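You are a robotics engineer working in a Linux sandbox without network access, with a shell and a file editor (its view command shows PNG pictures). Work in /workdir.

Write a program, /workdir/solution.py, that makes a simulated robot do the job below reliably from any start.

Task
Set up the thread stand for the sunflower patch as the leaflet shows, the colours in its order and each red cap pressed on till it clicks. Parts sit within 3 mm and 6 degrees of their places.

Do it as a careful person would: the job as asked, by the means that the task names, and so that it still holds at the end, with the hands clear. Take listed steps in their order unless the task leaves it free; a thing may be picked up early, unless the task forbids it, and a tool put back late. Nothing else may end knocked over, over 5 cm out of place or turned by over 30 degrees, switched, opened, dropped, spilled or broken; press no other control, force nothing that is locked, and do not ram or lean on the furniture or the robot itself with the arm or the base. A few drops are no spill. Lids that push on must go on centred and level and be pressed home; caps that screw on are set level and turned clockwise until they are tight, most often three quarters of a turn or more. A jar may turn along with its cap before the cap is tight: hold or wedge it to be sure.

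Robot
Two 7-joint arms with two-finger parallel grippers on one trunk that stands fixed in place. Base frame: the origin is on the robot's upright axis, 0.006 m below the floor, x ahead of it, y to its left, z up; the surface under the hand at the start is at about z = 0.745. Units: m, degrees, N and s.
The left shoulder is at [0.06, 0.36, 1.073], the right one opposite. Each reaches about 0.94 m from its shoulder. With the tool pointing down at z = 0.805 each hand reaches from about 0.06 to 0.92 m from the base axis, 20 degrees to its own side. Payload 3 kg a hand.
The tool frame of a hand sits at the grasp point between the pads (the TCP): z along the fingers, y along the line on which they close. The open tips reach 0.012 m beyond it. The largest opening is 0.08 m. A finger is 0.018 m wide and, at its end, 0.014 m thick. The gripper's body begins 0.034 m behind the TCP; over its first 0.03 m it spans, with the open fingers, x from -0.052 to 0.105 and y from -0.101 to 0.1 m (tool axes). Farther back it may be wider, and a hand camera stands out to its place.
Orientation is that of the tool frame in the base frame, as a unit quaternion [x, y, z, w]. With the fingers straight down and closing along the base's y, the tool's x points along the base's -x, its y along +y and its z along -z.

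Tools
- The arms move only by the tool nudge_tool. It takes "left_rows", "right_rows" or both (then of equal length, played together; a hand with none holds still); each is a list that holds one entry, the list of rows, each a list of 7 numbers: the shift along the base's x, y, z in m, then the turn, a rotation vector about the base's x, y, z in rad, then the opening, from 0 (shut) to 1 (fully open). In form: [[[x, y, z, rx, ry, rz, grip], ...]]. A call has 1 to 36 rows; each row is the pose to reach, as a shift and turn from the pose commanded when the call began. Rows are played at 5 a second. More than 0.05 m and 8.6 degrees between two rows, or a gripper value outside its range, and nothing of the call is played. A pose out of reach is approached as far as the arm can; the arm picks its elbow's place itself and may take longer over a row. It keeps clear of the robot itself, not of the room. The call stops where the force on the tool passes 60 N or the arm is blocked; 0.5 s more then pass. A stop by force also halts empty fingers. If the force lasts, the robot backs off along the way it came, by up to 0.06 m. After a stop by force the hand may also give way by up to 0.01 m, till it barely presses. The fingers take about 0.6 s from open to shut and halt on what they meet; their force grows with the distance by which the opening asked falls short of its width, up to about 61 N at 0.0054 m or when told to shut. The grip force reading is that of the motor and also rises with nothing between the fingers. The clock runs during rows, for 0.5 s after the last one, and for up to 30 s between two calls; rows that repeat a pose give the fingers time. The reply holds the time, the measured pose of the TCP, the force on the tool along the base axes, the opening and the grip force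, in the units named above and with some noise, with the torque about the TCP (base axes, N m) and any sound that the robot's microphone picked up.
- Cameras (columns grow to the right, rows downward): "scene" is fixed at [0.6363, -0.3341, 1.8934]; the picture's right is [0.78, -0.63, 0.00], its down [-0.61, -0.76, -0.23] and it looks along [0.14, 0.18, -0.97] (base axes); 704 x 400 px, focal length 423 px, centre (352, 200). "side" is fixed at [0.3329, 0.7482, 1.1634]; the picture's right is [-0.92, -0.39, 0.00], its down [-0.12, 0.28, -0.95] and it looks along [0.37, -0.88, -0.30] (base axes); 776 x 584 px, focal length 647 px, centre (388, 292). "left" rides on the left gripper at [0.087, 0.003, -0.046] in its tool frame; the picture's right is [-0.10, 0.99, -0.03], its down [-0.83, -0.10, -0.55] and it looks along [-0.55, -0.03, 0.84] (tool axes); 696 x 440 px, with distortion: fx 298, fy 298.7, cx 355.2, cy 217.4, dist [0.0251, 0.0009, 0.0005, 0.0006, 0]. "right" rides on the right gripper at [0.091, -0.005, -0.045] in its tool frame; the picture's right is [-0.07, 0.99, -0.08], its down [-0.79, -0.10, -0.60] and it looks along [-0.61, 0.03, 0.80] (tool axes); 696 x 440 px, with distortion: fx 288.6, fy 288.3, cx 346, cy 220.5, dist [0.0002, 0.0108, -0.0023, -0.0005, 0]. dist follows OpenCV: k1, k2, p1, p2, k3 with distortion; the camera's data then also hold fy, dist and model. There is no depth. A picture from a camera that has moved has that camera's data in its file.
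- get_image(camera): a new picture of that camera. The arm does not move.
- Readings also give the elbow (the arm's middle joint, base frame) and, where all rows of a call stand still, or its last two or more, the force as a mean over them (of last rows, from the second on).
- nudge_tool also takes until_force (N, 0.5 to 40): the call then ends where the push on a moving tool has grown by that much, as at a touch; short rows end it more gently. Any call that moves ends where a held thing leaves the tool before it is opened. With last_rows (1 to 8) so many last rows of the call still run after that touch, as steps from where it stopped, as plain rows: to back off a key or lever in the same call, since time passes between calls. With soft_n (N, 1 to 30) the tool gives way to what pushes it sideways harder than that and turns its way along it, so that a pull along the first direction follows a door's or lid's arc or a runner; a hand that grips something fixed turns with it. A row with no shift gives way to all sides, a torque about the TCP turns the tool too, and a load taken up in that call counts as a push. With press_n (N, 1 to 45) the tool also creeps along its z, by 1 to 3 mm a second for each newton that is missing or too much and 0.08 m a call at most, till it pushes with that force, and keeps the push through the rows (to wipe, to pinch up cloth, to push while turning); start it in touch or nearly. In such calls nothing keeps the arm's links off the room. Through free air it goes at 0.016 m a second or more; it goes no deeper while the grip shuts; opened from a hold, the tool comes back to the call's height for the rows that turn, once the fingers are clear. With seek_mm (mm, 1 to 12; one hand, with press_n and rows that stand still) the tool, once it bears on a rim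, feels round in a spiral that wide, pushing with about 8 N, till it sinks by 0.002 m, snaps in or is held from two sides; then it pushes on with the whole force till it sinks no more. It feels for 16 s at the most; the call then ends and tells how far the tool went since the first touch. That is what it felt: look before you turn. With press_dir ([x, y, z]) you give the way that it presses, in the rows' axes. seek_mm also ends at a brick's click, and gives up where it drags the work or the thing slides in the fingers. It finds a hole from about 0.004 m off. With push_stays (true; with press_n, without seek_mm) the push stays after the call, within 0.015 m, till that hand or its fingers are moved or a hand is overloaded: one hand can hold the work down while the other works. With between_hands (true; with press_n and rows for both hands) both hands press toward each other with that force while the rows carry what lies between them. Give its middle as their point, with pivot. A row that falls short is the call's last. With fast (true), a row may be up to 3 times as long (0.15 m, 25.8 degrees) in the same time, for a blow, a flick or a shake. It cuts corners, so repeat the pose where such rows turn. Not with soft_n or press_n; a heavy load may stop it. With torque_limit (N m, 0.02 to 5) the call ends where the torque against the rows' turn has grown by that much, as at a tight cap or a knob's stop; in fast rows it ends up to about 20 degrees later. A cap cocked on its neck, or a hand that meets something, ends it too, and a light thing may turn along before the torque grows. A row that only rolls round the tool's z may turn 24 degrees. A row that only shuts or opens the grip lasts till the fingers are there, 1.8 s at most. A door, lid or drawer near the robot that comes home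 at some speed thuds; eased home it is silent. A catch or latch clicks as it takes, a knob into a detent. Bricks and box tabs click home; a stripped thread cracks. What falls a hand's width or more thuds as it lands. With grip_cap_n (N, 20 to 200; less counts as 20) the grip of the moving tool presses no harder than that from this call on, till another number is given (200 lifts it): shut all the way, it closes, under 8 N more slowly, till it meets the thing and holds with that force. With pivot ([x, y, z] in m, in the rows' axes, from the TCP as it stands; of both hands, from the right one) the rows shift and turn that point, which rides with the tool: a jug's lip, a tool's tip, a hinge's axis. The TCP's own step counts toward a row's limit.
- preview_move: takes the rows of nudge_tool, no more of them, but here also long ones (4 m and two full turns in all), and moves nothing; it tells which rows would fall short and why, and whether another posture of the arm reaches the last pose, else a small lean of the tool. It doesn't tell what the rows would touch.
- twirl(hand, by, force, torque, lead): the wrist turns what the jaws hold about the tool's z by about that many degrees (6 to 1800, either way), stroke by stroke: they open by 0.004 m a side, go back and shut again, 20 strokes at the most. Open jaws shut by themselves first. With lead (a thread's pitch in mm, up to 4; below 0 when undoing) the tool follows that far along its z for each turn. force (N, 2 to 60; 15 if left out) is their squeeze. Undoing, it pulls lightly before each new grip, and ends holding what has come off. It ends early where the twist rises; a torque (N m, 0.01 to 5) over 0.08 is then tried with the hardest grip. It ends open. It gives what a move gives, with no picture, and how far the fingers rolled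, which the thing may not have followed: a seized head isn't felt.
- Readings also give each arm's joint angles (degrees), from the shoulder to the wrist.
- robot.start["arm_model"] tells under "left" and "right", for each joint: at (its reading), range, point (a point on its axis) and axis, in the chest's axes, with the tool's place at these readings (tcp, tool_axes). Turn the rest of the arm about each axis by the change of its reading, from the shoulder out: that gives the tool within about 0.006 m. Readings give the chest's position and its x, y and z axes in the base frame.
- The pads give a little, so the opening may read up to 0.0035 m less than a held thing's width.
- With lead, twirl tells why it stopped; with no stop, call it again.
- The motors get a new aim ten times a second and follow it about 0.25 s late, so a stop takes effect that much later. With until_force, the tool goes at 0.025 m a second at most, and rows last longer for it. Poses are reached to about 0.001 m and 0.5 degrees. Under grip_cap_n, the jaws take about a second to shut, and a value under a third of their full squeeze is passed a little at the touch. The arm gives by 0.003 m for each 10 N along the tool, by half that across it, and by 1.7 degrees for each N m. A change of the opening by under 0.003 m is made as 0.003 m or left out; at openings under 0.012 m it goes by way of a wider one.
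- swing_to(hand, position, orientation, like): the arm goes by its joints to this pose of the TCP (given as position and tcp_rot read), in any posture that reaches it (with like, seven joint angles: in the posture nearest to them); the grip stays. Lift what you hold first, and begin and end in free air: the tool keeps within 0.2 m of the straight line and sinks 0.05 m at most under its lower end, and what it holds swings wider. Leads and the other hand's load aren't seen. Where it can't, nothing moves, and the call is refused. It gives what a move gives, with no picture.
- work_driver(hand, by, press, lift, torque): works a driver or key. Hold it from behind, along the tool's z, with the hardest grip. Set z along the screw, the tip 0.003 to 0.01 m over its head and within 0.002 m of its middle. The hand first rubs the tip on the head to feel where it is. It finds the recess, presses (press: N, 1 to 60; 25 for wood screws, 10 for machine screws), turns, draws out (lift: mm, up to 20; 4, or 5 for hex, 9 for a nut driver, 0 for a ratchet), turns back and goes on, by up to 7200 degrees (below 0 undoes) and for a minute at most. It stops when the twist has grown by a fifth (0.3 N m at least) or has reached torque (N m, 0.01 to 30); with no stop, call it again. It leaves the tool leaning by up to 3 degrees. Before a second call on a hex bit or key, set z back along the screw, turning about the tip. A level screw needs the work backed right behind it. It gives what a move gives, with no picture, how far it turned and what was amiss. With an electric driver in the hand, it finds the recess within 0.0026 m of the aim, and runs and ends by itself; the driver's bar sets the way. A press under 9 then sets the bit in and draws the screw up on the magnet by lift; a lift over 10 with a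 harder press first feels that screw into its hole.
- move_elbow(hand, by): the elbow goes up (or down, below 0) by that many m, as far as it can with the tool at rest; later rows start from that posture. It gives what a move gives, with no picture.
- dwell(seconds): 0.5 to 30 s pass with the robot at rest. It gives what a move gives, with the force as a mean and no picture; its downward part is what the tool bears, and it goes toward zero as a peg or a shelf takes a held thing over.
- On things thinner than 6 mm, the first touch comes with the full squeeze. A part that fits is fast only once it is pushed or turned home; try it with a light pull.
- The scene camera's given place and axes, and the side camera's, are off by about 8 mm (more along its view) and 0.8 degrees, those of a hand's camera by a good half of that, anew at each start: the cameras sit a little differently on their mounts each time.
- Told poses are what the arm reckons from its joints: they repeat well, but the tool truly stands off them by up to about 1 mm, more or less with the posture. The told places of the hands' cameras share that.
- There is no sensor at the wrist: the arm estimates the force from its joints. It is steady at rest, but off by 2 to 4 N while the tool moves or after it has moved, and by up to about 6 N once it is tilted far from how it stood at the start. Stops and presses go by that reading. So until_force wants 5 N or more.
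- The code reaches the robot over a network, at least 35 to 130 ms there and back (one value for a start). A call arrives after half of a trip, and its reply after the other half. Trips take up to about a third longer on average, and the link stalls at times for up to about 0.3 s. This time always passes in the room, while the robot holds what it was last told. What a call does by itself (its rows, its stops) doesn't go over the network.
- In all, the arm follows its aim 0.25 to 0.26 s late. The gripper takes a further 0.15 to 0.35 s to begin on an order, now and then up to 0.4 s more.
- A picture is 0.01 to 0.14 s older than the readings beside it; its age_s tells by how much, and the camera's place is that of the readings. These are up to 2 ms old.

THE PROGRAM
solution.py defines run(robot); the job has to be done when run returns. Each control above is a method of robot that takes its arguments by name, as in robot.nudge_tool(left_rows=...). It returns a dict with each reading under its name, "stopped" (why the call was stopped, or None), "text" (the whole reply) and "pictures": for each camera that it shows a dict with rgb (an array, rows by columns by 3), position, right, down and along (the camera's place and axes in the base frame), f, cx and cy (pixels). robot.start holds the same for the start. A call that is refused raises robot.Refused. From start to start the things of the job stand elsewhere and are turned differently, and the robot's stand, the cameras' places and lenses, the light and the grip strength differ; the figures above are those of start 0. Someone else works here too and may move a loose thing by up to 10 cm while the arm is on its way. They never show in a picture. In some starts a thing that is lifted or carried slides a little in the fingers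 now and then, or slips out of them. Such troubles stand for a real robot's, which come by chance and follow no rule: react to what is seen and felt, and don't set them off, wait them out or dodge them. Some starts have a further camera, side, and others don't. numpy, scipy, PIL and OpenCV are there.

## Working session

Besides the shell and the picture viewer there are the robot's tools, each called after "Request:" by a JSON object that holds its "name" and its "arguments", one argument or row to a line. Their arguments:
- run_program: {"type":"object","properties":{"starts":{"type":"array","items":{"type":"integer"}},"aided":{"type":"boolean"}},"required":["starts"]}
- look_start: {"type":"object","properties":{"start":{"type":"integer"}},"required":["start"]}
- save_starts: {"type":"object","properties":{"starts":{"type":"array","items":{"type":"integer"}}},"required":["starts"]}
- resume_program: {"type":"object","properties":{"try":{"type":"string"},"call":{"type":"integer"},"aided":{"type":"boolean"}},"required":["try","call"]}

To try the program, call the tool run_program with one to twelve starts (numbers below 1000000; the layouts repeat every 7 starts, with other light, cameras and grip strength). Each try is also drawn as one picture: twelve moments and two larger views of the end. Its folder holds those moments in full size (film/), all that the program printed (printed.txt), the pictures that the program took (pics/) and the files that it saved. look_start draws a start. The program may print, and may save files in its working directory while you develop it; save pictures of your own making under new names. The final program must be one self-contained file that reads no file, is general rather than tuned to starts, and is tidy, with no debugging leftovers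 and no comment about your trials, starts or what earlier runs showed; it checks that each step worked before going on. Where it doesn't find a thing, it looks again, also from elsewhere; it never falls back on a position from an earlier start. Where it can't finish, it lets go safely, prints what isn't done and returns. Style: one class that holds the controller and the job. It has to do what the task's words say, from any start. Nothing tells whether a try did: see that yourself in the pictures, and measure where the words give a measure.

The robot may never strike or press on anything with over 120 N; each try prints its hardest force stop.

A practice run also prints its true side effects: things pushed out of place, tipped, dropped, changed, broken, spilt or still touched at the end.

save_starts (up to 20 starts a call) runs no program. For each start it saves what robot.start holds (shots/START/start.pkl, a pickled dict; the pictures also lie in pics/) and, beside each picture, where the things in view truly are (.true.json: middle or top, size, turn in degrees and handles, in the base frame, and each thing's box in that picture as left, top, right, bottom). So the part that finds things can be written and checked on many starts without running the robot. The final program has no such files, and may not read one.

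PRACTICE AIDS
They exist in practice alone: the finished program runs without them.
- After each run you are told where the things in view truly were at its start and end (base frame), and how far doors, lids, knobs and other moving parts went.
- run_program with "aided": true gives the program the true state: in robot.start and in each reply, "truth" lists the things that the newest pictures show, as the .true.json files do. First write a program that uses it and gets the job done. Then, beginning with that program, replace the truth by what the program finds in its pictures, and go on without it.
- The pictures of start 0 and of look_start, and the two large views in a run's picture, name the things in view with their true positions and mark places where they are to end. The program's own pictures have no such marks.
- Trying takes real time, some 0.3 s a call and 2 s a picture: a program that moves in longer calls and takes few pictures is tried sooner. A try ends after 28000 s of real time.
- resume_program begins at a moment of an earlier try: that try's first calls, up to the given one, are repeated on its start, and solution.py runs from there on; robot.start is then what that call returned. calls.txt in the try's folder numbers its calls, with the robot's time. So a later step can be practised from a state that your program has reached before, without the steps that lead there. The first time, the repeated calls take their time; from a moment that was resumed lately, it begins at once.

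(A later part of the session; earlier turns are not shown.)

```bash
cd /workdir && cat src/35_detect.py src/37_fallen.py
```

```text
# ---------------------------------------------------------------- finding things

def blobs(shot, tone, left_out=0):
    """Contours of the patches of a tone outside a mask, over a range of thresholds."""
    red, green, blue = np.moveaxis(shot.rgb, 2, 0)
    grey = (red + green + blue) / 3
    measure, levels = {
        LIGHT: (grey, range(70, 250, 12)),
        DARK: (-grey, range(-150, -20, 12)),
        RED: ((red - green) / (red + green + 20), (0.18, 0.28, 0.4)),
        WOOD: ((red - blue) / (red + blue + 20), (0.2, 0.27, 0.34, 0.42)),
    }[tone]
    for level in levels:
        mask = cv2.morphologyEx(np.uint8((measure > level) & (left_out == 0)), cv2.MORPH_OPEN, np.ones((3, 3)))
        contours, nesting = cv2.findContours(mask, cv2.RETR_CCOMP, cv2.CHAIN_APPROX_SIMPLE)
        for i, contour in enumerate(contours):
            if nesting[0, i, 3] < 0 and 40 < cv2.contourArea(contour) < 0.6 * mask.size:
                yield contour[:, 0].astype(np.float32)


def bar_guesses(shot, table, size):
    """Where a picture has two dark dots with the bar's four eyes between them."""
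    grey = shot.rgb.mean(2) + 10
    depth = 1 - grey / cv2.morphologyEx(grey, cv2.MORPH_CLOSE, np.ones((21, 21)))
    dots = []
    for level in (0.25, 0.45):
        for contour in cv2.findContours((depth > level).astype(np.uint8), cv2.RETR_LIST, cv2.CHAIN_APPROX_NONE)[0]:
            if 5 < len(contour) < 80:
                rim = at_height(shot, contour[:, 0], table + KIT.bar_h * MM * size)
                radii = span(rim, rim.mean(0)) / MM
                if radii.min() > 0.8 and radii.max() < 7.5:
                    dots.append(flat(rim.mean(0)) + table * UP)
    eyes = 0.5 + (np.arange(4)[:, None] - 1.5 + [0, -0.25, 0.25, 0.5]) * KIT.eye_pitch / (2 * KIT.socket_x)
    found = []
    for a, b in itertools.combinations(dots, 2):
        scale = span(a, b) / (2 * KIT.socket_x * MM)
        if abs(scale / size - 1) < 0.07 and all(span((a + b) / 2, t.p) > 6 * MM for t in found):
            shade = sample(grey, project(shot, a + eyes[..., None] * (b - a) + KIT.bar_h * MM * size * UP))
            if (shade[:, 0] < 0.92 * shade[:, 1:].min(1)).sum() >= 3 and shade[:, 1:].std() < 0.15 * shade.mean():
                found.append(make("bar", (a + b) / 2, yawed(bearing(b - a)), scale))
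    return found


def guesses(shot, kind, table, size):
    """Where patches in a picture have about the size and form of an upright thing."""
    if kind == "bar":
        return bar_guesses(shot, table, size)
    tone, length, width, z, fill = {
        "stand": (LIGHT, KIT.plate_x, KIT.plate_y, KIT.plate_h, (0.75, 1)),
        "reel": (LIGHT, KIT.reel_r, KIT.reel_r, KIT.reel_h, (0.68, 0.88)),
        "seat": (DARK, KIT.seat_r, KIT.seat_r, KIT.seat_h / 2, (0.68, 0.88)),
        "cap": (RED, KIT.cap_r, KIT.cap_r, KIT.cap_h / 2, (0.66, 0.92)),
        "block": (WOOD, KIT.block_x, KIT.block_y, KIT.block_h / 2, (0.6, 1)),
    }[kind]
    wanted = 2 * size * np.array([length, width])
    spare = 34 if kind == "block" else 14
    found = []
    for contour in blobs(shot, tone):
        plan = (at_height(shot, contour, table + z * MM * size)[:, :2] / MM).astype(np.float32)
        centre, sides, angle = cv2.minAreaRect(plan)
        if sides[0] < sides[1]:
            sides, angle = sides[::-1], angle + 90
        if ((sides > 0.88 * wanted - 4) & (sides < 1.08 * wanted + spare)).all():
            p = np.array([centre[0] * MM, centre[1] * MM, table])
            if fill[0] < cv2.contourArea(plan) / np.prod(sides) <= fill[1] and all(span(p, t.p) > 6 * MM for t in found):
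                found += [make(kind, p, yawed(angle + flip), size) for flip in ((0, 180) if kind == "stand" else (0,))]
    return found


def freedom_on_table(kind):
    return 8, 8, 0.3, 0, 0, 4 * (kind in ("stand", "bar", "block")), 0


def remeasure(shot, thing, others):
    """A thing as a picture shows it at or very near a given place, and whether it is 'there' at all."""
    turns = thing.kind in ("stand", "bar", "block") or 10 < lean(thing) < 170
    seen = fit([shot], slide([shot], thing, others, 3 * MM), others, (3, 3, 0.7, 0.1, 0.1, 2 * turns, 0), (4, 3, 2))
    return altered(seen, there=seen.support > (0.35 if thing.faint or thing.kind == "mast" else 0.55))


def pushed_aside(shots, thing, others):
    """A large thing, which may be partly covered, where its outline fits best around its last place."""
    guessed = [slide(shots, altered(thing, R=yawed(angle) @ thing.R), others, 0.11) for angle in range(-24, 25, 3)]
    fitted = [fit(shots, slide(shots, guess, others, 8 * MM), others, freedom_on_table(thing.kind), (8, 5, 3))
              for guess in [thing] + sorted(guessed, key=lambda guess: -guess.score)[:4]]
    return max(fitted, key=lambda seen: seen.evidence)


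def attested(shots, thing, others):
    """Whether pictures, each of which may be a little off, show a thing at a given place."""
    views = [remeasure(shot, thing, others) for shot in shots]
    evidence, share = np.mean([(view.evidence, view.share) for view in views], 0)
    return share > 0.1 and evidence > max(share, 0.3) * (0.25 if thing.kind in RODS else 0.35)


def detect(shots, kind, table, size, others=()):
    """The things of a kind that stand on the table, best first: seen very clearly, or in several pictures."""
    groups = []
    for shot in shots:
        for guess in guesses(shot, kind, table, size):
            seen = fit([shot], slide([shot], guess, others, 8 * MM), others, freedom_on_table(kind))
            if seen.support > 0.55 and seen.share > 0.5:
                group = next((g for g in groups if span(g[0][1].p, seen.p) < 0.02), None)
                if group is None:
                    groups.append(group := [])
                group.append((id(shot), seen))
    ranked = []
    for group in groups:
        by_shot = dict(sorted(group, key=lambda entry: entry[1].support))
        if len(by_shot) > 1 or any(t.support > 0.85 and t.share > 0.75 for t in by_shot.values()):
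            ranked.append((sum(t.support for t in by_shot.values()), max(by_shot.values(), key=lambda t: t.support)))
    return [altered(thing, size=size) for _, thing in sorted(ranked, key=lambda entry: -entry[0])]


def table_height(shots, near):
    """The height at which the pictures, laid on a level plane, agree best."""
    plan = np.stack(np.meshgrid(np.arange(0.5, 0.95, 0.004), np.arange(-0.55, 0.55, 0.004), [0]), -1)[:, :, 0]
    heights = near + np.arange(-0.06, 0.07, 0.004)
    agreement = []
    for z in heights:
        layers = []
        for shot in shots:
            pixels = project(shot, plan + z * UP)
            layer = np.log(sample(shot.rgb, pixels) + 20)
            layer -= cv2.GaussianBlur(layer, (0, 0), 3)
            layers.append(np.clip(layer, -0.15, 0.15) * in_frame(shot, pixels)[..., None])
        agreement.append((np.sum(layers, 0) ** 2).sum() - np.square(layers).sum())
    return heights[np.argmax(agreement)] - KIT.seat_h * MM


def remount(shot, mount_error):
    """Sets a hand picture's camera to its told place, corrected by the mount's shift and turn."""
    shot.eye = shot.told_eye + shot.R @ mount_error[:3]
    shot.axes = turn(shot.R @ mount_error[3:]) @ shot.told_axes


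def adjust(shots, things, mount_errors):
    """Refines the cameras' mounts, the things' places, their size and the table's height, all at once."""
    first_thing = 14
    first_shot = first_thing + 3 * len(things)
    sigma = np.concatenate([([5 * MM] * 3 + [0.01] * 3) * 2, [0.03, 0.05], [0.03, 0.03, 0.1] * len(things),
                            [0.3 * MM] * 3 * len(shots)])
    drift = np.zeros(len(sigma))
    for rough in (True, True, False, False):
        rows, offsets, weights = [], [], []
        for (i, shot), (j, thing) in itertools.product(enumerate(shots), enumerate(things)):
            others = [t for t in things if t is not thing]
            seen = thing
            if rough:
                seen = fit([shot], slide([shot], thing, others, 0.015), others, freedom_on_table(thing.kind))
            edge = find_edges(shot, seen, others, 3 if rough else 2)
            if edge and edge.share > 0.4 and seen.support > 0.4:
                row = np.zeros((len(edge.points), len(sigma)))
                k = 6 * list(SIDE).index(shot.hand)
                row[:, k:k + 3] = -edge.slope @ shot.R
                row[:, k + 3:k + 6] = -np.cross(edge.points - shot.eye, edge.slope) @ shot.R
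                row[:, 12] = edge.slope[:, 2]
                row[:, 13] = ((edge.points - seen.p) * edge.slope).sum(1)
                k = first_thing + 3 * j
                row[:, k:k + 2] = edge.slope[:, :2]
                row[:, k + 2] = np.cross(edge.points - seen.p, edge.slope)[:, 2]
                row[:, first_shot + 3 * i:first_shot + 3 * i + 3] = -edge.slope
                rows.append(row)
                offsets.append(edge.offset + edge.slope @ (seen.p - thing.p)
                               + row[:, k + 2] * np.radians(bearing((seen.R @ thing.R.T)[:, 0])))
                weights.append(edge.clear * edge.weight)
        step = robust_solve(np.vstack(rows), np.concatenate(offsets), np.concatenate(weights), sigma ** -2, drift,
                            18 if rough else 2)
        drift[:first_shot] += step[:first_shot]
        for hand, change in zip(SIDE, step[:12].reshape(2, 6)):
            mount_errors[hand] += change
        for shot in shots:
            remount(shot, mount_errors[shot.hand])
        for thing, (x, y, yaw) in zip(things, step[first_thing:first_shot].reshape(-1, 3)):
            thing.p, thing.R = thing.p + [x, y, step[12]], turn(yaw * UP) @ thing.R
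            thing.size *= 1 + step[13]


def colour_gaps(shares):
    """How far colours (shares of white) lie from each thread colour. Glare adds grey, which doesn't count."""
    tint = np.asarray(shares)[..., None, :] @ [[1, 0], [-0.5, 0.866], [-0.5, -0.866]]
    hue, chroma = np.transpose(list(THREADS.values()))
    return (wrap(bearing(tint) - hue) / 35) ** 2 + np.log((np.linalg.norm(tint, axis=-1) + 0.005) / chroma) ** 2


def could_be(shares, colour):
    gaps = dict(zip(THREADS, colour_gaps(shares)))
    return gaps[colour] < min(gaps.values()) + 0.5


def thread_shares(shots, reel, others):
    """The colour of a reel's thread as shares of its white flanges, or None if no picture shows it."""
    ring = np.array([yawed(angle)[:, 0] for angle in range(0, 360, 15)])
    wall = np.array([spot(reel, *(out[:2] * KIT.thread_r), z) for z in (15, 25, 35, 45) for out in ring])
    lit = 0.4 + 0.6 * abs(reel.R[2, 2])  # a flange on edge gets less light
    shares = []
    for shot in shots:
        slant = unit(shot.eye - middle(reel)) @ reel.R[:, 2]
        flange = np.array([spot(reel, *(out[:2] * 12), KIT.reel_h * (slant > 0)) for out in ring])
        facing = (unit(shot.eye - wall) * np.tile(ring @ reel.R.T, (4, 1))).sum(1) > 0.25
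        shown, flange_shown = facing & in_sight(shot, wall, others), in_sight(shot, flange, others)
        if shown.any() and flange_shown.any() and abs(slant) > 0.35:
            white = np.median(sample(shot.rgb, project(shot, flange[flange_shown])), 0) / lit
            shares += list(sample(shot.rgb, project(shot, wall[shown])) / white)
    return np.median(shares, 0) if len(shares) >= 8 else None


def leaflet_guesses(shot, table):
    """Leaflets that would stand on a long straight edge of a large light patch."""
    for contour in blobs(shot, LIGHT):
        if cv2.contourArea(contour) < 5000:
            continue
        corners = at_height(shot, cv2.approxPolyDP(contour, 3, True)[:, 0], table)
        for a, b in zip(corners, np.roll(corners, -1, 0)):
            size = span(a, b) / (KIT.leaflet_w * MM)
            if 0.7 < size < 1.2 and a[1] - b[1] > 0.15 and span((a + b) / 2, TABLE_MIDDLE) < 0.8:
                slope = turn([np.radians(KIT.leaflet_slope), 0, 0])
                yield make("leaflet", (a + b) / 2, yawed(bearing(b - a)) @ slope, size)


def read_order(shot, leaflet, others):
    """The colours that a picture of the leaflet shows from left to right, and their misfit."""
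    page = np.array([KIT.leaflet_w, KIT.leaflet_h])
    middles = (np.array(list(DRAWN_REELS.values()))[:, None] + np.arange(4)[:, None] * DRAWN_STEP - [0.5, 0]) * page
    patch = np.array(list(itertools.product((-2, 0, 2), (-2, 0, 2))))

    def on_page(xy):
        return leaflet.p + xy @ leaflet.R[:, :2].T * MM * leaflet.size

    shown = in_sight(shot, on_page(middles.reshape(-1, 2)), others).reshape(-1, 4).all(1)
    if not shown.any():
        return None, np.inf
    middles = middles[shown]
    white = np.percentile(sample(shot.rgb, project(shot, on_page(middles[:, :, None] + 16 * patch))), 70, axis=(1, 2))
    readings = []
    for shift in itertools.product(range(-6, 7, 2), repeat=2):
        colours = sample(shot.rgb, project(shot, on_page(middles[:, :, None] + patch + shift)))
        gaps = colour_gaps(np.median(colours, 2) / white[:, None]).mean(0)
        places, threads = linear_sum_assignment(gaps)
        readings.append(([list(THREADS)[i] for i in threads], gaps[places, threads].max()))
    return min(readings, key=lambda reading: reading[1])


def find_leaflet(shots, table, others, hints=()):
    """The leaflet whose drawings read best in any of the pictures, with its 'order' and 'misfit'; or None."""
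    found = []
    for shot in shots:
        tried = []
        for guess in [*hints, *leaflet_guesses(shot, table)]:
            if all(span(guess.p, p) > 0.02 for p in tried):
                tried.append(guess.p)
                sized = [slide([shot], altered(guess, size=size), others, 0.06, guess.R.T[:1])
                         for size in np.arange(0.85, 1.16, 0.025)]
                fitted = [fit([shot], page, others, (20, 20, 1, 0.5, 0.5, 3, 3), (10, 6, 3, 2))
                          for page in sorted(sized, key=lambda page: -page.score)[:4]]
                leaflet = max(fitted, key=lambda page: page.evidence)
                leaflet.order, leaflet.misfit = read_order(shot, leaflet, others)
                if leaflet.evidence > 0.2 and leaflet.share > 0.5 and leaflet.misfit < 0.7:
                    found.append(leaflet)
    return min(found, key=lambda t: t.misfit, default=None)


# ---------------------------------------------------------------- finding fallen parts

def accounted_for(shot, others):
    """A mask of where a picture shows known things, but for the plate and the block, on which parts may lie."""
    mask = np.zeros(shot.rgb.shape[:2], np.float32)
    for thing in others + shot.fingers:
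        for solid in (s for s in thing.shape[thing.kind in ("stand", "block"):] if s.half[2] > 0):
            grown = altered(solid, half=solid.half + (6 if thing.kind == "leaflet" else 2) * MM)
            points = thing.p + surface_points([grown]) @ thing.R.T * thing.size
            points = points[unit(points - shot.eye) @ shot.axes[:, 2] > 0.4]
            if len(points):
                cv2.fillConvexPoly(mask, cv2.convexHull(project(shot, points).astype(np.int32)), 1)
    return mask


def blob_middles(shots, part, table):
    """Points where rays through new patches of a round part's tone and size meet, the best attested first."""
    tones = {"seat": [DARK], "reel": [DARK, WOOD], "cap": [RED]}[part.kind]
    bundles, points = [], np.zeros((0, 3))
    for shot in shots:
        pixels = []
        for contour in (contour for tone in tones for contour in blobs(shot, tone, shot.known)):
            centre, sides, _ = cv2.minAreaRect(contour)
            depth = (at_height(shot, np.array(centre), table) - shot.eye) @ shot.axes[:, 2]
            if 1 < max(sides) * depth / shot.focal[0] / (PARTS[part.kind][0] * MM) < 4.5 and min(sides) > max(sides) / 4:
                pixels.append(centre)
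        bundles.append((shot.eye, unit(rays(shot, np.reshape(pixels, (-1, 2))))))
    for (eye_a, a), (eye_b, b) in itertools.combinations(bundles, 2):
        normal = np.cross(a[:, None], b)
        along = np.cross(b, normal) @ (eye_b - eye_a) / np.maximum((normal ** 2).sum(2), 1e-9)
        meeting = eye_a + along[..., None] * a[:, None]
        close = (abs(unit(normal) @ (eye_b - eye_a)) < 0.01) & (abs(meeting[..., 2] - table - 0.06) < 0.075)
        points = np.vstack([points, meeting[close]])
    while len(points):
        near = np.linalg.norm(points[:, None] - points, axis=2) < 0.012
        group = near[near.sum(1).argmax()]
        yield points[group].mean(0)
        points = points[~group]


def round_guesses(shots, part, others, table):
    """A round part in all attitudes, wherever something of its tone lies that is not accounted for."""
    axes = [yawed(angle) @ turn([0, np.radians(tilt), 0]) @ UP
            for tilt, turns in ((0, 1), (22, 360), (45, 360), (68, 360), (90, 180)) for angle in range(0, turns, 20)]
    for point, axis in itertools.product(itertools.islice(blob_middles(shots, part, table), 8), axes):
        guess = posed(part, point, pointing(axis))
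        guess.p += max(table - surface(guess)[:, 2].min(), 0) * UP
        yield slide(shots, guess, others, 0.012)


def straight_edges(shot):
    """The ends, in pixels, of a picture's longest straight edges but for those of known things."""
    found = cv2.createLineSegmentDetector().detect(shot.rgb.mean(2).astype(np.uint8))[0]
    if found is None:
        return []
    ends = found.reshape(-1, 2, 2).astype(float)
    lengths = np.linalg.norm(ends[:, 0] - ends[:, 1], axis=1)
    known = sample(shot.known, np.linspace(ends[:, 0], ends[:, 1], 7)).mean(0) > 0.7
    return [ends[i] for i in np.argsort(-lengths) if lengths[i] > 25 and not known[i]][:40]


def rod_lines(shots, others, table):
    """Middles and directions of the straight edges on or above the table that are not accounted for."""
    edges = [straight_edges(shot) for shot in shots]
    pieces = [at_height(shot, ends, table + 6 * MM) for shot, found in zip(shots, edges) for ends in found]
    for (a, edges_a), (b, edges_b) in itertools.combinations(zip(shots, edges), 2):
        rays_a, rays_b = ([unit(rays(shot, ends)) for ends in found] for shot, found in ((a, edges_a), (b, edges_b)))
        for ray_a, ray_b in itertools.product(rays_a, rays_b):
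            normal = unit(np.cross(*ray_b))
            piece = a.eye + ray_a * ((b.eye - a.eye) @ normal / (ray_a @ normal + 1e-9))[:, None]
            overlap = np.linalg.norm(unit(piece.mean(0) - b.eye) - unit(ray_b.mean(0))) < np.linalg.norm(ray_b[0] - ray_b[1]) / 2
            if overlap and abs(piece[:, 2] - table - 0.085).max() < 0.09 and piece[:, 2].max() > table + 0.012:
                pieces.append(piece)
    lines = []
    for a, b in sorted(pieces, key=lambda piece: -np.linalg.norm(piece[0] - piece[1])):
        new = all(np.linalg.norm(np.cross([a - p, b - p], axis), axis=1).max() > 6 * MM for p, axis in lines)
        if new and 0.03 < np.linalg.norm(a - b) < 0.23 and not inside((a + b) / 2, others, 2 * MM)[0]:
            lines.append(((a + b) / 2, unit(b - a)))
    return lines


def bar_edge_guesses(shots, bar, others, table):
    """The bar along each straight edge, on its face or on its side."""
    for (point, axis), angle in itertools.product(rod_lines(shots, others, table)[:80], (0, 90)):
        R = pointing(axis) @ yawed(angle) @ turn([0, -np.pi / 2, 0])
        guess = slide(shots, posed(bar, point, R), others, 0.01, pointing(axis).T[:2])
        yield slide(shots, guess, others, 0.08, [axis])


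def cross_sections(shot, points, axes, offsets):
    """A picture's brightness across rods (rods by points), so many mm beside their axes, and where it counts."""
    across = unit(np.cross(axes[:, None], shot.eye - points))
    pixels = project(shot, points[:, :, None] + across[:, :, None] * np.array(offsets)[:, None] * MM)
    centre = pixels.mean(2)
    return np.log(sample(shot.rgb, pixels).mean(3) + 10), in_frame(shot, centre) * (1 - sample(shot.known, centre))


def gleam(shots, points, axes):
    """How clearly, from 0 to 1, the pictures show a steel rod at the points: bright along its axis, dark beside."""
    total = 0
    for shot in shots:
        shade, counts = cross_sections(shot, points, axes, (-6.5, -5, -1.5, 1.5, 5, 6.5))
        ridge = np.maximum(shade[..., 2:4].mean(2) - np.maximum(shade[..., :2].min(2), shade[..., 4:].min(2)), 0)
        total += counts * ridge / (ridge + 0.15) / len(shots)
    return total


def narrowing(shots, mast):
    """How much better a mast's top matches its shaft in the pictures if it is taken to be as thin as the pin."""
    points = np.array([[spot(mast, z=KIT.mast_h - below - i) for i in range(7)] for below in (2, 20)])
    axes, offsets = np.tile(mast.R[:, 2], (2, 1)), np.arange(-7, 8)
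    total = 0
    for shot in shots:
        misfits = []
        for centre, scale in itertools.product(np.arange(-2, 2.1, 0.5), (1, KIT.pin_r / KIT.mast_r)):
            top = cross_sections(shot, points, axes, centre + offsets * scale)[0][0]
            shaft = cross_sections(shot, points, axes, centre + offsets)[0][1]
            misfits.append(1 - unit(top.mean(0) - top.mean()) @ unit(shaft.mean(0) - shaft.mean()))
        same, thin = np.reshape(misfits, (-1, 2)).min(0)
        total += (same - thin) / (same + thin + 0.05)
    return total


def find_mast(shots, mast, others, table, hints):
    """The mast whose gleam shows best and stops at both its ends, with its 'evidence'."""
    def merit(ends):
        axes, middles = unit(ends[:, 1] - ends[:, 0]), ends.mean(1)
        along = gleam(shots, middles[:, None] + steps[:, None] * axes[:, None], axes)
        return along[:, 2:-2].mean(1) - along[:, [0, 1, -2, -1]].sum(1) / (len(steps) - 4)

    length = KIT.mast_h * MM * mast.size
    steps = (np.arange(-2, 42) + 0.5) / 40 * length - length / 2
    lines = rod_lines(shots, others, table)[:120] + [(middle(hint), hint.R[:, 2]) for hint in hints]
    shifts = np.array(list(itertools.product((-4, 0, 4), (-4, 0, 4), range(-60, 61, 20)))) * MM
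    guessed = []
    for point, axis in lines:
        ends = (point + shifts @ pointing(axis).T)[:, None] + np.outer([-length / 2, length / 2], axis)
        guessed.append(ends[merit(ends).argmax()])
    guessed = np.array(guessed)[np.argsort(-merit(np.array(guessed)))[:8]]
    scatter = np.random.default_rng(0)
    for ends, spread in itertools.product(guessed, np.geomspace(8, 0.7, 14) * MM):
        tried = ends + scatter.normal(0, spread, (120, 2, 3)) * (scatter.random((120, 2, 3)) < 0.4)
        tried[0] = ends
        tried[..., 2] = np.maximum(tried[..., 2], table + KIT.mast_r * MM * mast.size)
        ends[:] = tried[merit(tried).argmax()]
    best = guessed[merit(guessed).argmax()]
    mast = altered(posed(mast, best.mean(0), pointing(unit(best[1] - best[0]))), evidence=merit(guessed).max() - CHANCE_GLEAM)
    return max(mast, flipped(mast), key=lambda way_round: narrowing(shots, way_round))


def leaning(shots, mast, others):
    """A mast that stands in a hole, with the lean that suits the pictures best."""
    tilts = turn(np.radians([(x, y, 0) for x, y in itertools.product(range(-5, 6), repeat=2)]))
    best = max((slide(shots, altered(mast, R=R), others, 0) for R in tilts), key=lambda guess: guess.score)
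    return fit(shots, best, others, (0.5, 0.5, 0, 0.5, 0.5, 0, 0), (3, 2))


def hole_shows(shots, cap, others):
    """Whether the middle of a cap's upper face is dark, so that it truly is the underside; None if unseen."""
    points = np.array([spot(cap, x, y, KIT.cap_h) for x, y in ((0, 0), (9, 0), (0, 9), (-9, 0), (0, -9))])
    shades = [sample(shot.rgb, project(shot, points))[:, 0] for shot in shots
              if unit(shot.eye - points[0]) @ cap.R[:, 2] > 0.3 and in_sight(shot, points, others).all()]
    return bool(np.mean([shade[0] / np.median(shade[1:]) for shade in shades]) < 0.8) if shades else None


def right_way_up(shots, part, others):
    """A part whose outline is the same upside down, with its axis as it truly points, or else upward."""
    part = flipped(part) if lean(part) > 90 else part
    if part.kind == "cap" and (hole_shows(shots, part, others) or hole_shows(shots, flipped(part), others) is False):
        return flipped(part)
    return part


def levelled(part):
    """A part turned about its middle to the nearest attitude in which it can lie on a level top."""
    R = part.R if part.kind == "bar" else pointing(part.R[:, 2])
    upward = max(np.vstack([R.T, -R.T]), key=lambda axis: axis[2])
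    return posed(part, middle(part), turn(unit(np.cross(upward, UP)) * np.arccos(min(upward[2], 1))) @ R)


def settled(part, table):
    """A part set level, and onto the table, if it was measured as nearly so."""
    part = part if part.kind == "bar" else altered(part, R=pointing(part.R[:, 2]))
    if abs(surface(levelled(part)) - surface(part)).max() < 2.5 * MM:
        part = levelled(part)
    height = surface(part)[:, 2].min() - table
    return altered(part, p=part.p - height * UP) if abs(height) < 3 * MM else part


def find_fallen(shots, part, others, table, hints):
    """The places and attitudes in which several pictures show a part, with the best 'evidence' first."""
    shots = [altered(shot, known=accounted_for(shot, others)) for shot in shots]
    if part.kind == "mast":
        return [settled(find_mast(shots, part, others, table, hints), table)]
    guesser = bar_edge_guesses if part.kind == "bar" else round_guesses
    guessed = sorted(guesser(shots, part, others, table), key=lambda guess: -guess.score)
    found = []
    for seen in [*hints, *guessed[:12]]:
        long_axis = seen.R[:, 0 if part.kind == "bar" else 2]
        for reaches in ((5, 4, 3), (3, 2, 2)):
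            seen = slide(shots, seen, others, 0.012, [long_axis])
            seen = fit(shots, seen, others, (5, 5, 5, 8, 8, 8, 0), reaches, middle(seen))
        level = fit(shots, levelled(seen), others, (5, 5, 5, 0, 0, 8, 0), (3, 2, 2), middle(seen))
        seen = level if level.evidence > seen.evidence - 0.06 else seen
        if surface(seen)[:, 2].min() > table - 3 * MM and inside(core(seen), others, 0).mean() < 0.1:
            found.append(settled(right_way_up(shots, seen, others), table))
    return sorted(found, key=lambda seen: -seen.evidence)
```

```bash
cd /workdir && cat src/40_arm.py
```

```text
# ---------------------------------------------------------------- arm geometry
# A pose is x, y, z of the TCP, then heading (where the camera stands and the fingers lean to),
# pitch (the fingers' lean from the vertical) and roll (about the heading).

FINGERS_DOWN = np.diag([1.0, -1.0, -1.0])
FINGERTIP_EDGE = np.array([-9, 0, 12]) * MM
WRIST = 0.207
HAND_BODY = [box(24, 102, -60, -34), box(32, 102, -104, -60), box(16, 28, -100, -42, x=-36),
             box(19, 22, -76, -32, x=92), box(30, 8, -104, -62, x=56), box(62, 62, -270, -104)]


def attitude(poses):
    poses = np.asarray(poses, float)
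    angles = np.stack([poses[..., 3], poses[..., 5], -poses[..., 4]], -1)
    return Rotation.from_euler("ZXY", angles, degrees=True).as_matrix() @ FINGERS_DOWN


def pose_of(p, R, near_heading=0):
    heading = near_heading + wrap(bearing(R[..., 1]) + 90 - near_heading)
    pitch, roll = np.degrees([np.arctan2(R[..., 2, 0], -R[..., 2, 2]), np.arcsin(np.clip(-R[..., 2, 1], -1, 1))])
    return np.concatenate([p, np.stack([heading, pitch, roll], -1)], -1)


def shifted(poses, by):
    by = np.asarray(by, float)
    return poses + np.concatenate([by, 0 * by], -1)


def backed(poses, distance):
    """Poses drawn back along the fingers."""
    return shifted(poses, -distance * attitude(poses)[..., 2])


def moved_with(pose, before, after):
    """A pose that keeps its place against a thing that has moved."""
    change = after.R @ before.R.T
    return pose_of(after.p + change @ (pose[:3] - before.p), change @ attitude(pose), pose[3])


def make_arm(start, hand):
    model, chest = start["arm_model"][hand], np.array(start["chest position"])
    p, R = np.array(start[hand + "_position"]), Rotation.from_quat(start[hand + "_tcp_rot"]).as_matrix()
    camera = make_shot(start["pictures"][hand])
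    limits = np.radians(np.array(model["range"]) + [5, -5])
    limits[3, 0] = np.radians(34)  # the elbow stays a little bent
    return SimpleNamespace(
        hand=hand, side=SIDE[hand], at=np.radians(model["at"]), limits=limits, axes=unit(np.array(model["axis"])),
        points=model["point"] + chest, tcp=model["tcp"] + chest,
        tool=Rotation.from_matrix(np.transpose(model["tool_axes"])).as_matrix(),
        camera=camera, camera_p=(camera.eye - p) @ R, camera_R=R.T @ camera.axes,
        aim=pose_of(p, R, 180 * SIDE[hand]), free_moves=4, opening=FULL_OPENING, held=None)


def forward(arm, joints):
    """TCPs, tool axes, and the joints' points and axes for a batch of joint angles."""
    R, t = np.tile(np.eye(3), (len(joints), 1, 1)), np.zeros((len(joints), 3))
    points, axes = [], []
    for point, axis, angle in zip(arm.points, arm.axes, (joints - arm.at).T[..., None, None]):
        points.append(R @ point + t)
        axes.append(R @ axis)
        cross = np.cross(np.eye(3), axis)
        R = R @ (np.eye(3) + np.sin(angle) * cross + (1 - np.cos(angle)) * (cross @ cross))
        t = points[-1] - R @ point
    return R @ arm.tcp + t, R @ arm.tool, np.stack(points, 1), np.stack(axes, 1)


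def wound(arm, poses):
    """The poses with their headings counted the way round that the wrist can turn."""
    poses = np.array(poses, float)
    middle = bearing(poses[..., :3] - arm.points[0]) + 130 * arm.side
    poses[..., 3] = middle + wrap(poses[..., 3] - middle)
    return poses


def strain(arm, poses):
    """How near each pose takes the arm to its limits, from 0 to about 1; infinite if out of reach."""
    result = np.full(len(poses), np.inf)
    near = np.linalg.norm(poses[:, :3] - WRIST * attitude(poses)[:, :, 2] - arm.points[0], axis=1) < 0.81
    if not near.any():
        return result
    p, R = poses[near, :3], attitude(poses[near])
    outward = bearing(p - arm.points[0])
    low, high = arm.limits.T
    joints = np.tile(np.radians([0, 35, 0, 100, 0, 40, 0]), (len(p), 1))
    joints[:, 0] = np.radians(-arm.side * outward)
    twist = arm.side * (poses[near, 3] - outward) - 180
    joints[:, 6] = np.clip(np.radians(twist), low[6], high[6])
    for _ in range(50):
        tcp, tool, points, axes = forward(arm, joints)
        miss = np.hstack([p - tcp, 0.15 * np.cross(tool, R, axis=1).sum(2)])
        jacobian = np.concatenate([np.cross(axes, tcp[:, None] - points), 0.3 * axes], 2)
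        for _ in range(2):
            damped = jacobian.transpose(0, 2, 1) @ jacobian + 1e-4 * np.eye(6)
            step = (jacobian @ np.linalg.solve(damped, miss[..., None]))[..., 0]
            jacobian = jacobian * ~((joints <= low) & (step < 0) | (joints >= high) & (step > 0))[..., None]
        joints = np.clip(joints + step / np.maximum(1, abs(step).max(1) / 0.2)[:, None], low, high)
    room = np.minimum(np.degrees(np.minimum(joints - low, high - joints).min(1)), twist + 215)
    reached = (np.linalg.norm(miss, axis=1) < 0.5 * MM) & ((tool * R).sum((1, 2)) > 2.9)
    result[near] = np.where(reached, np.maximum(1 - room / 25, 0) ** 2, np.inf)
    return result


def hand_at(p, R, opening):
    """A hand as a thing in the room."""
    return SimpleNamespace(kind="hand", shape=finger_shape(opening) + HAND_BODY, p=p, R=R, size=1.0)


def hand_room(frames, opening, obstacles, load=(), tight=False):
    """For each place and axes of the tool, how far hand and load stay from the obstacle points (0.05 at most).

    The fingers are known best and count 4 mm more room than they have; in a tight spot, so does the rest.
    """
    fingers = finger_shape(opening)
    solids = fingers + HAND_BODY + list(load)
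    mid, half = (np.array([getattr(s, name) for s in solids])[:, None] for name in ("mid", "half"))
    credit = 4 * MM * (tight | (np.arange(len(solids)) < len(fingers)))[:, None]
    low, high = (mid - half).min(0) - 0.05, (mid + half).max(0) + 0.05
    result = []
    for p, R in frames:
        local = (obstacles - p) @ R
        local = local[((local > low) & (local < high)).all(1)]
        result.append((np.linalg.norm(np.maximum(abs(local - mid) - half, 0), axis=2) + credit).min(initial=0.05))
    return np.array(result)


def clearance(arm, poses, opening, obstacles, table, load=(), tight=False):
    """Like hand_room, but the forearm counts too, and the table, which only fingers and load may come near."""
    frames = list(zip(poses[:, :3], attitude(poses)))
    result = hand_room(frames, opening, obstacles, load, tight)
    for i, (p, R) in enumerate(frames):
        back = unit(flat(arm.points[0] - p))
        wrist = p - WRIST * R[:, 2] + 0.088 * unit(back - (back @ R[:, 2]) * R[:, 2])
        tall = obstacles[obstacles[:, 2] > wrist[2] - 0.11] - wrist
        forearm = unit(unit(flat(arm.points[0] - wrist)) + 0.3 * UP)
        beside = tall - np.clip(tall @ forearm, 0, 0.35)[:, None] * forearm
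        beside = np.hypot(np.maximum(span(beside, 0) - 0.07, 0), beside[:, 2]) - 0.06
        lowest = min(wrist[2] - 0.06, *(p[2] + s.mid @ R[2] - s.half @ abs(R[2]) for s in HAND_BODY))
        result[i] = min(result[i], beside.min(initial=0.05), lowest - table)
    return result


def crowding(room):
    """The cost of having only so much room."""
    return np.where(room > 4.5 * MM, (6 * MM / np.maximum(room, MM)) ** 2, np.inf)


def fingertip_drop(pitch):
    """How far the fingers' lowest edge lies under the TCP."""
    return abs(attitude([0, 0, 0, 0, pitch, 0])[2]) @ abs(FINGERTIP_EDGE)


def line(a, b, stride):
    """Poses from a (left out) to b, at most a stride and 8 degrees apart."""
    count = int(np.ceil(max(1, np.linalg.norm(b[:3] - a[:3]) / stride, abs(b[3:] - a[3:]).sum() / 8)))
    return list(np.linspace(a, b, count + 1)[1:])


def arc(arm, a, b, stride, bulge):
    """Like a line, but it is the wrist that goes straight, or bulges toward the shoulder."""
    def wrist(poses):
        return -WRIST * flat(attitude(poses)[..., 2])

    for count in itertools.count(len(line(a, b, stride))):
        t = np.linspace(0, 1, count + 1)[:, None]
        poses = a + t * (b - a)
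        poses = shifted(poses, (1 - t) * wrist(a) + t * wrist(b) - wrist(poses)
                        + bulge * np.sin(np.pi * t) * unit(flat(arm.points[0] - poses[:, :3])))
        if np.linalg.norm(np.diff(poses[:, :3], axis=0), axis=1).max() <= stride + 1e-6:
            return list(poses[1:])


# ---------------------------------------------------------------- holding things

def hold_of(thing, p, R):
    """How a thing sits in the frame of a tool, and its width between the fingers."""
    across = abs(R[:, 1] @ thing.R)
    if thing.kind != "bar":
        across[:2] = np.linalg.norm(across[:2]), 0
    return SimpleNamespace(thing=thing, p=(thing.p - p) @ R, R=R.T @ thing.R,
                           width=2 * across @ PARTS[thing.kind] * MM * thing.size)


def reseated(hold, seen, p, R):
    """A hold with its thing where it was seen while the tool was at that place."""
    return altered(hold_of(seen, p, R), thing=hold.thing, width=hold.width)


def carried(hold, p, R):
    """The held thing as it stands in the room when the tool is at that place."""
    return altered(hold.thing, p=p + R @ hold.p, R=R @ hold.R)


def pad_axes(thing, tool):
    """The ways that a held thing can slide: across itself, into the pads, along itself."""
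    across = unit(np.cross(tool[:, 1], thing.R[:, 2] + 0.01 * tool[:, 2]))
    return np.stack([across, tool[:, 1], np.cross(across, tool[:, 1])], 1)


def fit_held(shots, thing):
    """A held thing fitted to pictures, the first of which is that of the hand that holds it."""
    freedom = 2, 0.5, 2 * (thing.kind != "mast"), 0.3, 2, 0.3, 0
    return fit(shots, thing, [], freedom, (4, 3, 2), shots[0].p, pad_axes(thing, shots[0].R))


def hold_at(thing, point, pitch):
    """The hold with the TCP at a point in a thing's own frame, and the hand so pitched while the thing is upright."""
    upright = altered(thing, p=np.zeros(3), R=np.eye(3))
    return altered(hold_of(upright, np.array(point), attitude([0, 0, 0, 0, pitch, 0])), thing=thing)


def holds(thing):
    """The ways to hold a thing, each with its cost, the best first. The fingers close level."""
    offsets, pitches = [0], (50, 42, 35, 28, 20, 10, 0)
    if thing.kind == "bar":
        offsets, pitches = (0, -25, 25, -50, 50), (30, 20, 10, 0, -10)
    heights = {"reel": KIT.reel_h - np.array([18, 4]), "mast": [KIT.mast_h - 28]}.get(thing.kind, [0])
    options = []
    for offset, pitch, (rank, height) in itertools.product(offsets, pitches, enumerate(heights)):
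        height = max(height * MM * thing.size, fingertip_drop(pitch) + 2 * MM)
        options.append((hold_at(thing, [offset * MM, 0, height], pitch), abs(pitch - 30) / 40 + abs(offset) / 60 + rank))
    return sorted(options, key=lambda option: option[1])


def both_ways(amounts):
    return [0, *amounts, *(-amount for amount in amounts)]


def fallen_grips(thing, table):
    """The ways for level fingers to take a part as it has fallen.

    A long part may be taken askew, if it reaches well past both fingers: it then swings into line.
    """
    axis = 0 if thing.kind == "bar" else 2
    along, half_length = thing.R[:, axis], PARTS[thing.kind][axis]
    level = abs(along[2]) < 0.01
    offsets = {"mast": (30, 52, 68), "bar": (40, 70, 95), "reel": (13, 29)}.get(thing.kind, ())
    turns = range(0, 360, 20 if abs(along[2]) > 0.99 else 90 if level and thing.kind not in RODS else 180)
    for angle, skew, offset in itertools.product(turns, both_ways((20, 40, 55)), both_ways(offsets)):
        may_swing = level and abs(offset) + 12 + abs(skew) / 2 < half_length
        if angle % 180 and (offset or skew) or skew and not may_swing:
            continue
        point = middle(thing) + offset * MM * thing.size * along
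        lined_up = altered(thing, p=point + yawed(skew) @ (thing.p - point), R=yawed(skew) @ thing.R)
        bites = {min(depth, point[2] - table - 1 * MM) for depth in (11 * MM, 4.5 * MM)}
        for pitch, bite in itertools.product((-10, 0, 15, 30, 42, 50), bites):
            pose = np.array([*point + (fingertip_drop(pitch) - bite) * UP, bearing(along) + angle + skew, pitch, 0])
            hold = altered(hold_of(lined_up, pose[:3], attitude(pose)), thing=thing)
            swath = (hold.width + 0.03 * abs(np.sin(np.radians(skew)))) / np.cos(np.radians(skew))
            if swath + 2 * PICK_GAP < FULL_OPENING:
                yield SimpleNamespace(
                    pose=pose, hold=hold, opening=swath + 2 * PICK_GAP, swung=lined_up if skew else None,
                    cost=abs(pitch - 15) / 60 + abs(skew) / 15 + abs(offset) / 100 - 50 * bite)


def can_roll(part):
    return part.kind != "bar" and 60 < lean(part) < 120


def drag_poses(part):
    """Poses that have the edge of the shut fingertips on top of a part. If it can roll, it is to roll nearer."""
    if can_roll(part):
        radius, _, half = PARTS[part.kind]
        spots = [spot(part, z=z) + radius * MM * part.size * UP for z in np.linspace(15, 2 * half - 15, 5)]
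    else:
        points = surface(part)
        top = points[points[:, 2] > points[:, 2].max() - MM]
        rim = np.unique([top[np.argmax(top @ yawed(angle)[:, 0])] for angle in range(0, 360, 30)], axis=0)
        spots = rim + np.clip((top.mean(0) - rim) @ part.R, -5 * MM, 5 * MM) @ part.R.T
    choices = itertools.product(spots, range(0, 360, 15), range(0, 60, 11))
    poses = np.array([(*point, heading, pitch, 0) for point, heading, pitch in choices])
    return shifted(poses, -attitude(poses) @ (FINGERTIP_EDGE - [1.5 * MM * can_roll(part), 0, 0]))


def depth_in(area, point):
    """How far a point lies inside a polygon on the ground plan; below 0 if outside."""
    return cv2.pointPolygonTest(area, (float(point[0]), float(point[1])), True)


def drag_ways(part, others, area):
    """The ways along which a part can slide to more room or into reach, but not out of an area; the best first."""
    inner, obstacles = core(part), surface(*others)
    low, tall = (KDTree(flat(obstacles[obstacles[:, 2] > inner[:, 2].min() + height])) for height in (2 * MM, 0.035))

    def merit(way):
        points = inner + way
        room = np.minimum(low.query(flat(points))[0], 0.04) + 0.5 * np.minimum(tall.query(flat(points))[0], 0.13)
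        return (room - 0.3 * np.maximum(span(points, TABLE_MIDDLE), 0.1)).mean() - 0.03 * span(way, 0)

    def free(way):  # it finds its own way round what it only grazes
        stays = depth_in(area, middle(part) + way) > min(depth_in(area, middle(part)), 0) - 0.02
        return stays and not inside(inner + way, others, 0).any()

    headings = bearing(part.R[:, 2]) + np.arange(0, 360, 180 if can_roll(part) else 15)
    lengths = np.arange(0.01, 0.21 if part.kind in RODS else 0.11, 0.01)
    ways = [way for heading in headings for way in itertools.takewhile(free, np.outer(lengths, yawed(heading)[:, 0]))]
    return sorted((way for way in ways if merit(way) > merit(0 * way)), key=merit, reverse=True)


def second_holds(first):
    """The holds by which the other hand can take a held part: cost, hold, and its place in the first tool's frame."""
    origin, axes = np.zeros(3), np.eye(3)
    thing = carried(first, origin, axes)
    first_hand = surface(hand_at(origin, axes, first.width))
    first_hand = first_hand[np.linalg.norm(first_hand, axis=1) < 0.2]
    options = []
    for (hold, cost), way_up in itertools.product(holds(first.thing), [thing, flipped(thing)][:1 + (thing.kind in REVERSIBLE)]):
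        tools = [way_up.R @ yawed(spin) @ hold.R.T for spin in range(0, 360, 180 if thing.kind == "bar" else 15)]
        frames = [(way_up.p - R @ hold.p, R) for R in tools if R[2, 2] < 0.3]
        costs = cost + crowding(np.minimum(*(hand_room(frames, hold.width + gap, first_hand) for gap in (0, 2 * PICK_GAP))))
        options += [SimpleNamespace(cost=c, hold=hold, p=p, R=R) for c, (p, R) in zip(costs, frames) if c < np.inf]
    return sorted(options, key=lambda option: option.cost)


def hand_poses(arm, hold, p, R):
    """All poses in which a hold has its thing at that place; turning it about its axis changes nothing."""
    spins = np.radians(np.arange(0, 360, 180 if hold.thing.kind == "bar" else 10))
    tool = R @ turn(spins[:, None] * UP) @ hold.R.T
    return wound(arm, pose_of(p - tool @ hold.p, tool))


def nearest_pose(hold, p, R, pose):
    """The pose that has the held thing at that place with the least turn from a given pose."""
    change = R.T @ attitude(pose) @ hold.R
    spin = np.degrees(np.arctan2(change[1, 0] - change[0, 1], change[0, 0] + change[1, 1]))
    tool = R @ yawed(180 * round(spin / 180) if hold.thing.kind == "bar" else spin) @ hold.R.T
    return pose_of(p - tool @ hold.p, tool, pose[3])


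def sag(thing):
    """How far a thing may slide down in the fingers and still be held."""
    return min(0.8 * PARTS[thing.kind][2] * MM, 0.03)


def load_boxes(hold):
    """Boxes in the tool frame that cover a held thing, also if it should sag."""
    if hold is None:
        return []
    points = surface(carried(hold, np.zeros(3), np.eye(3)))
    points = np.vstack([points, points - sag(hold.thing) * hold.R[:, 2]])
    points = points[np.argsort(points @ hold.R[:, 0 if hold.thing.kind == "bar" else 2])]
    return [SimpleNamespace(mid=(part.min(0) + part.max(0)) / 2, half=np.ptp(part, axis=0) / 2)
            for part in np.array_split(points, 8)]
```

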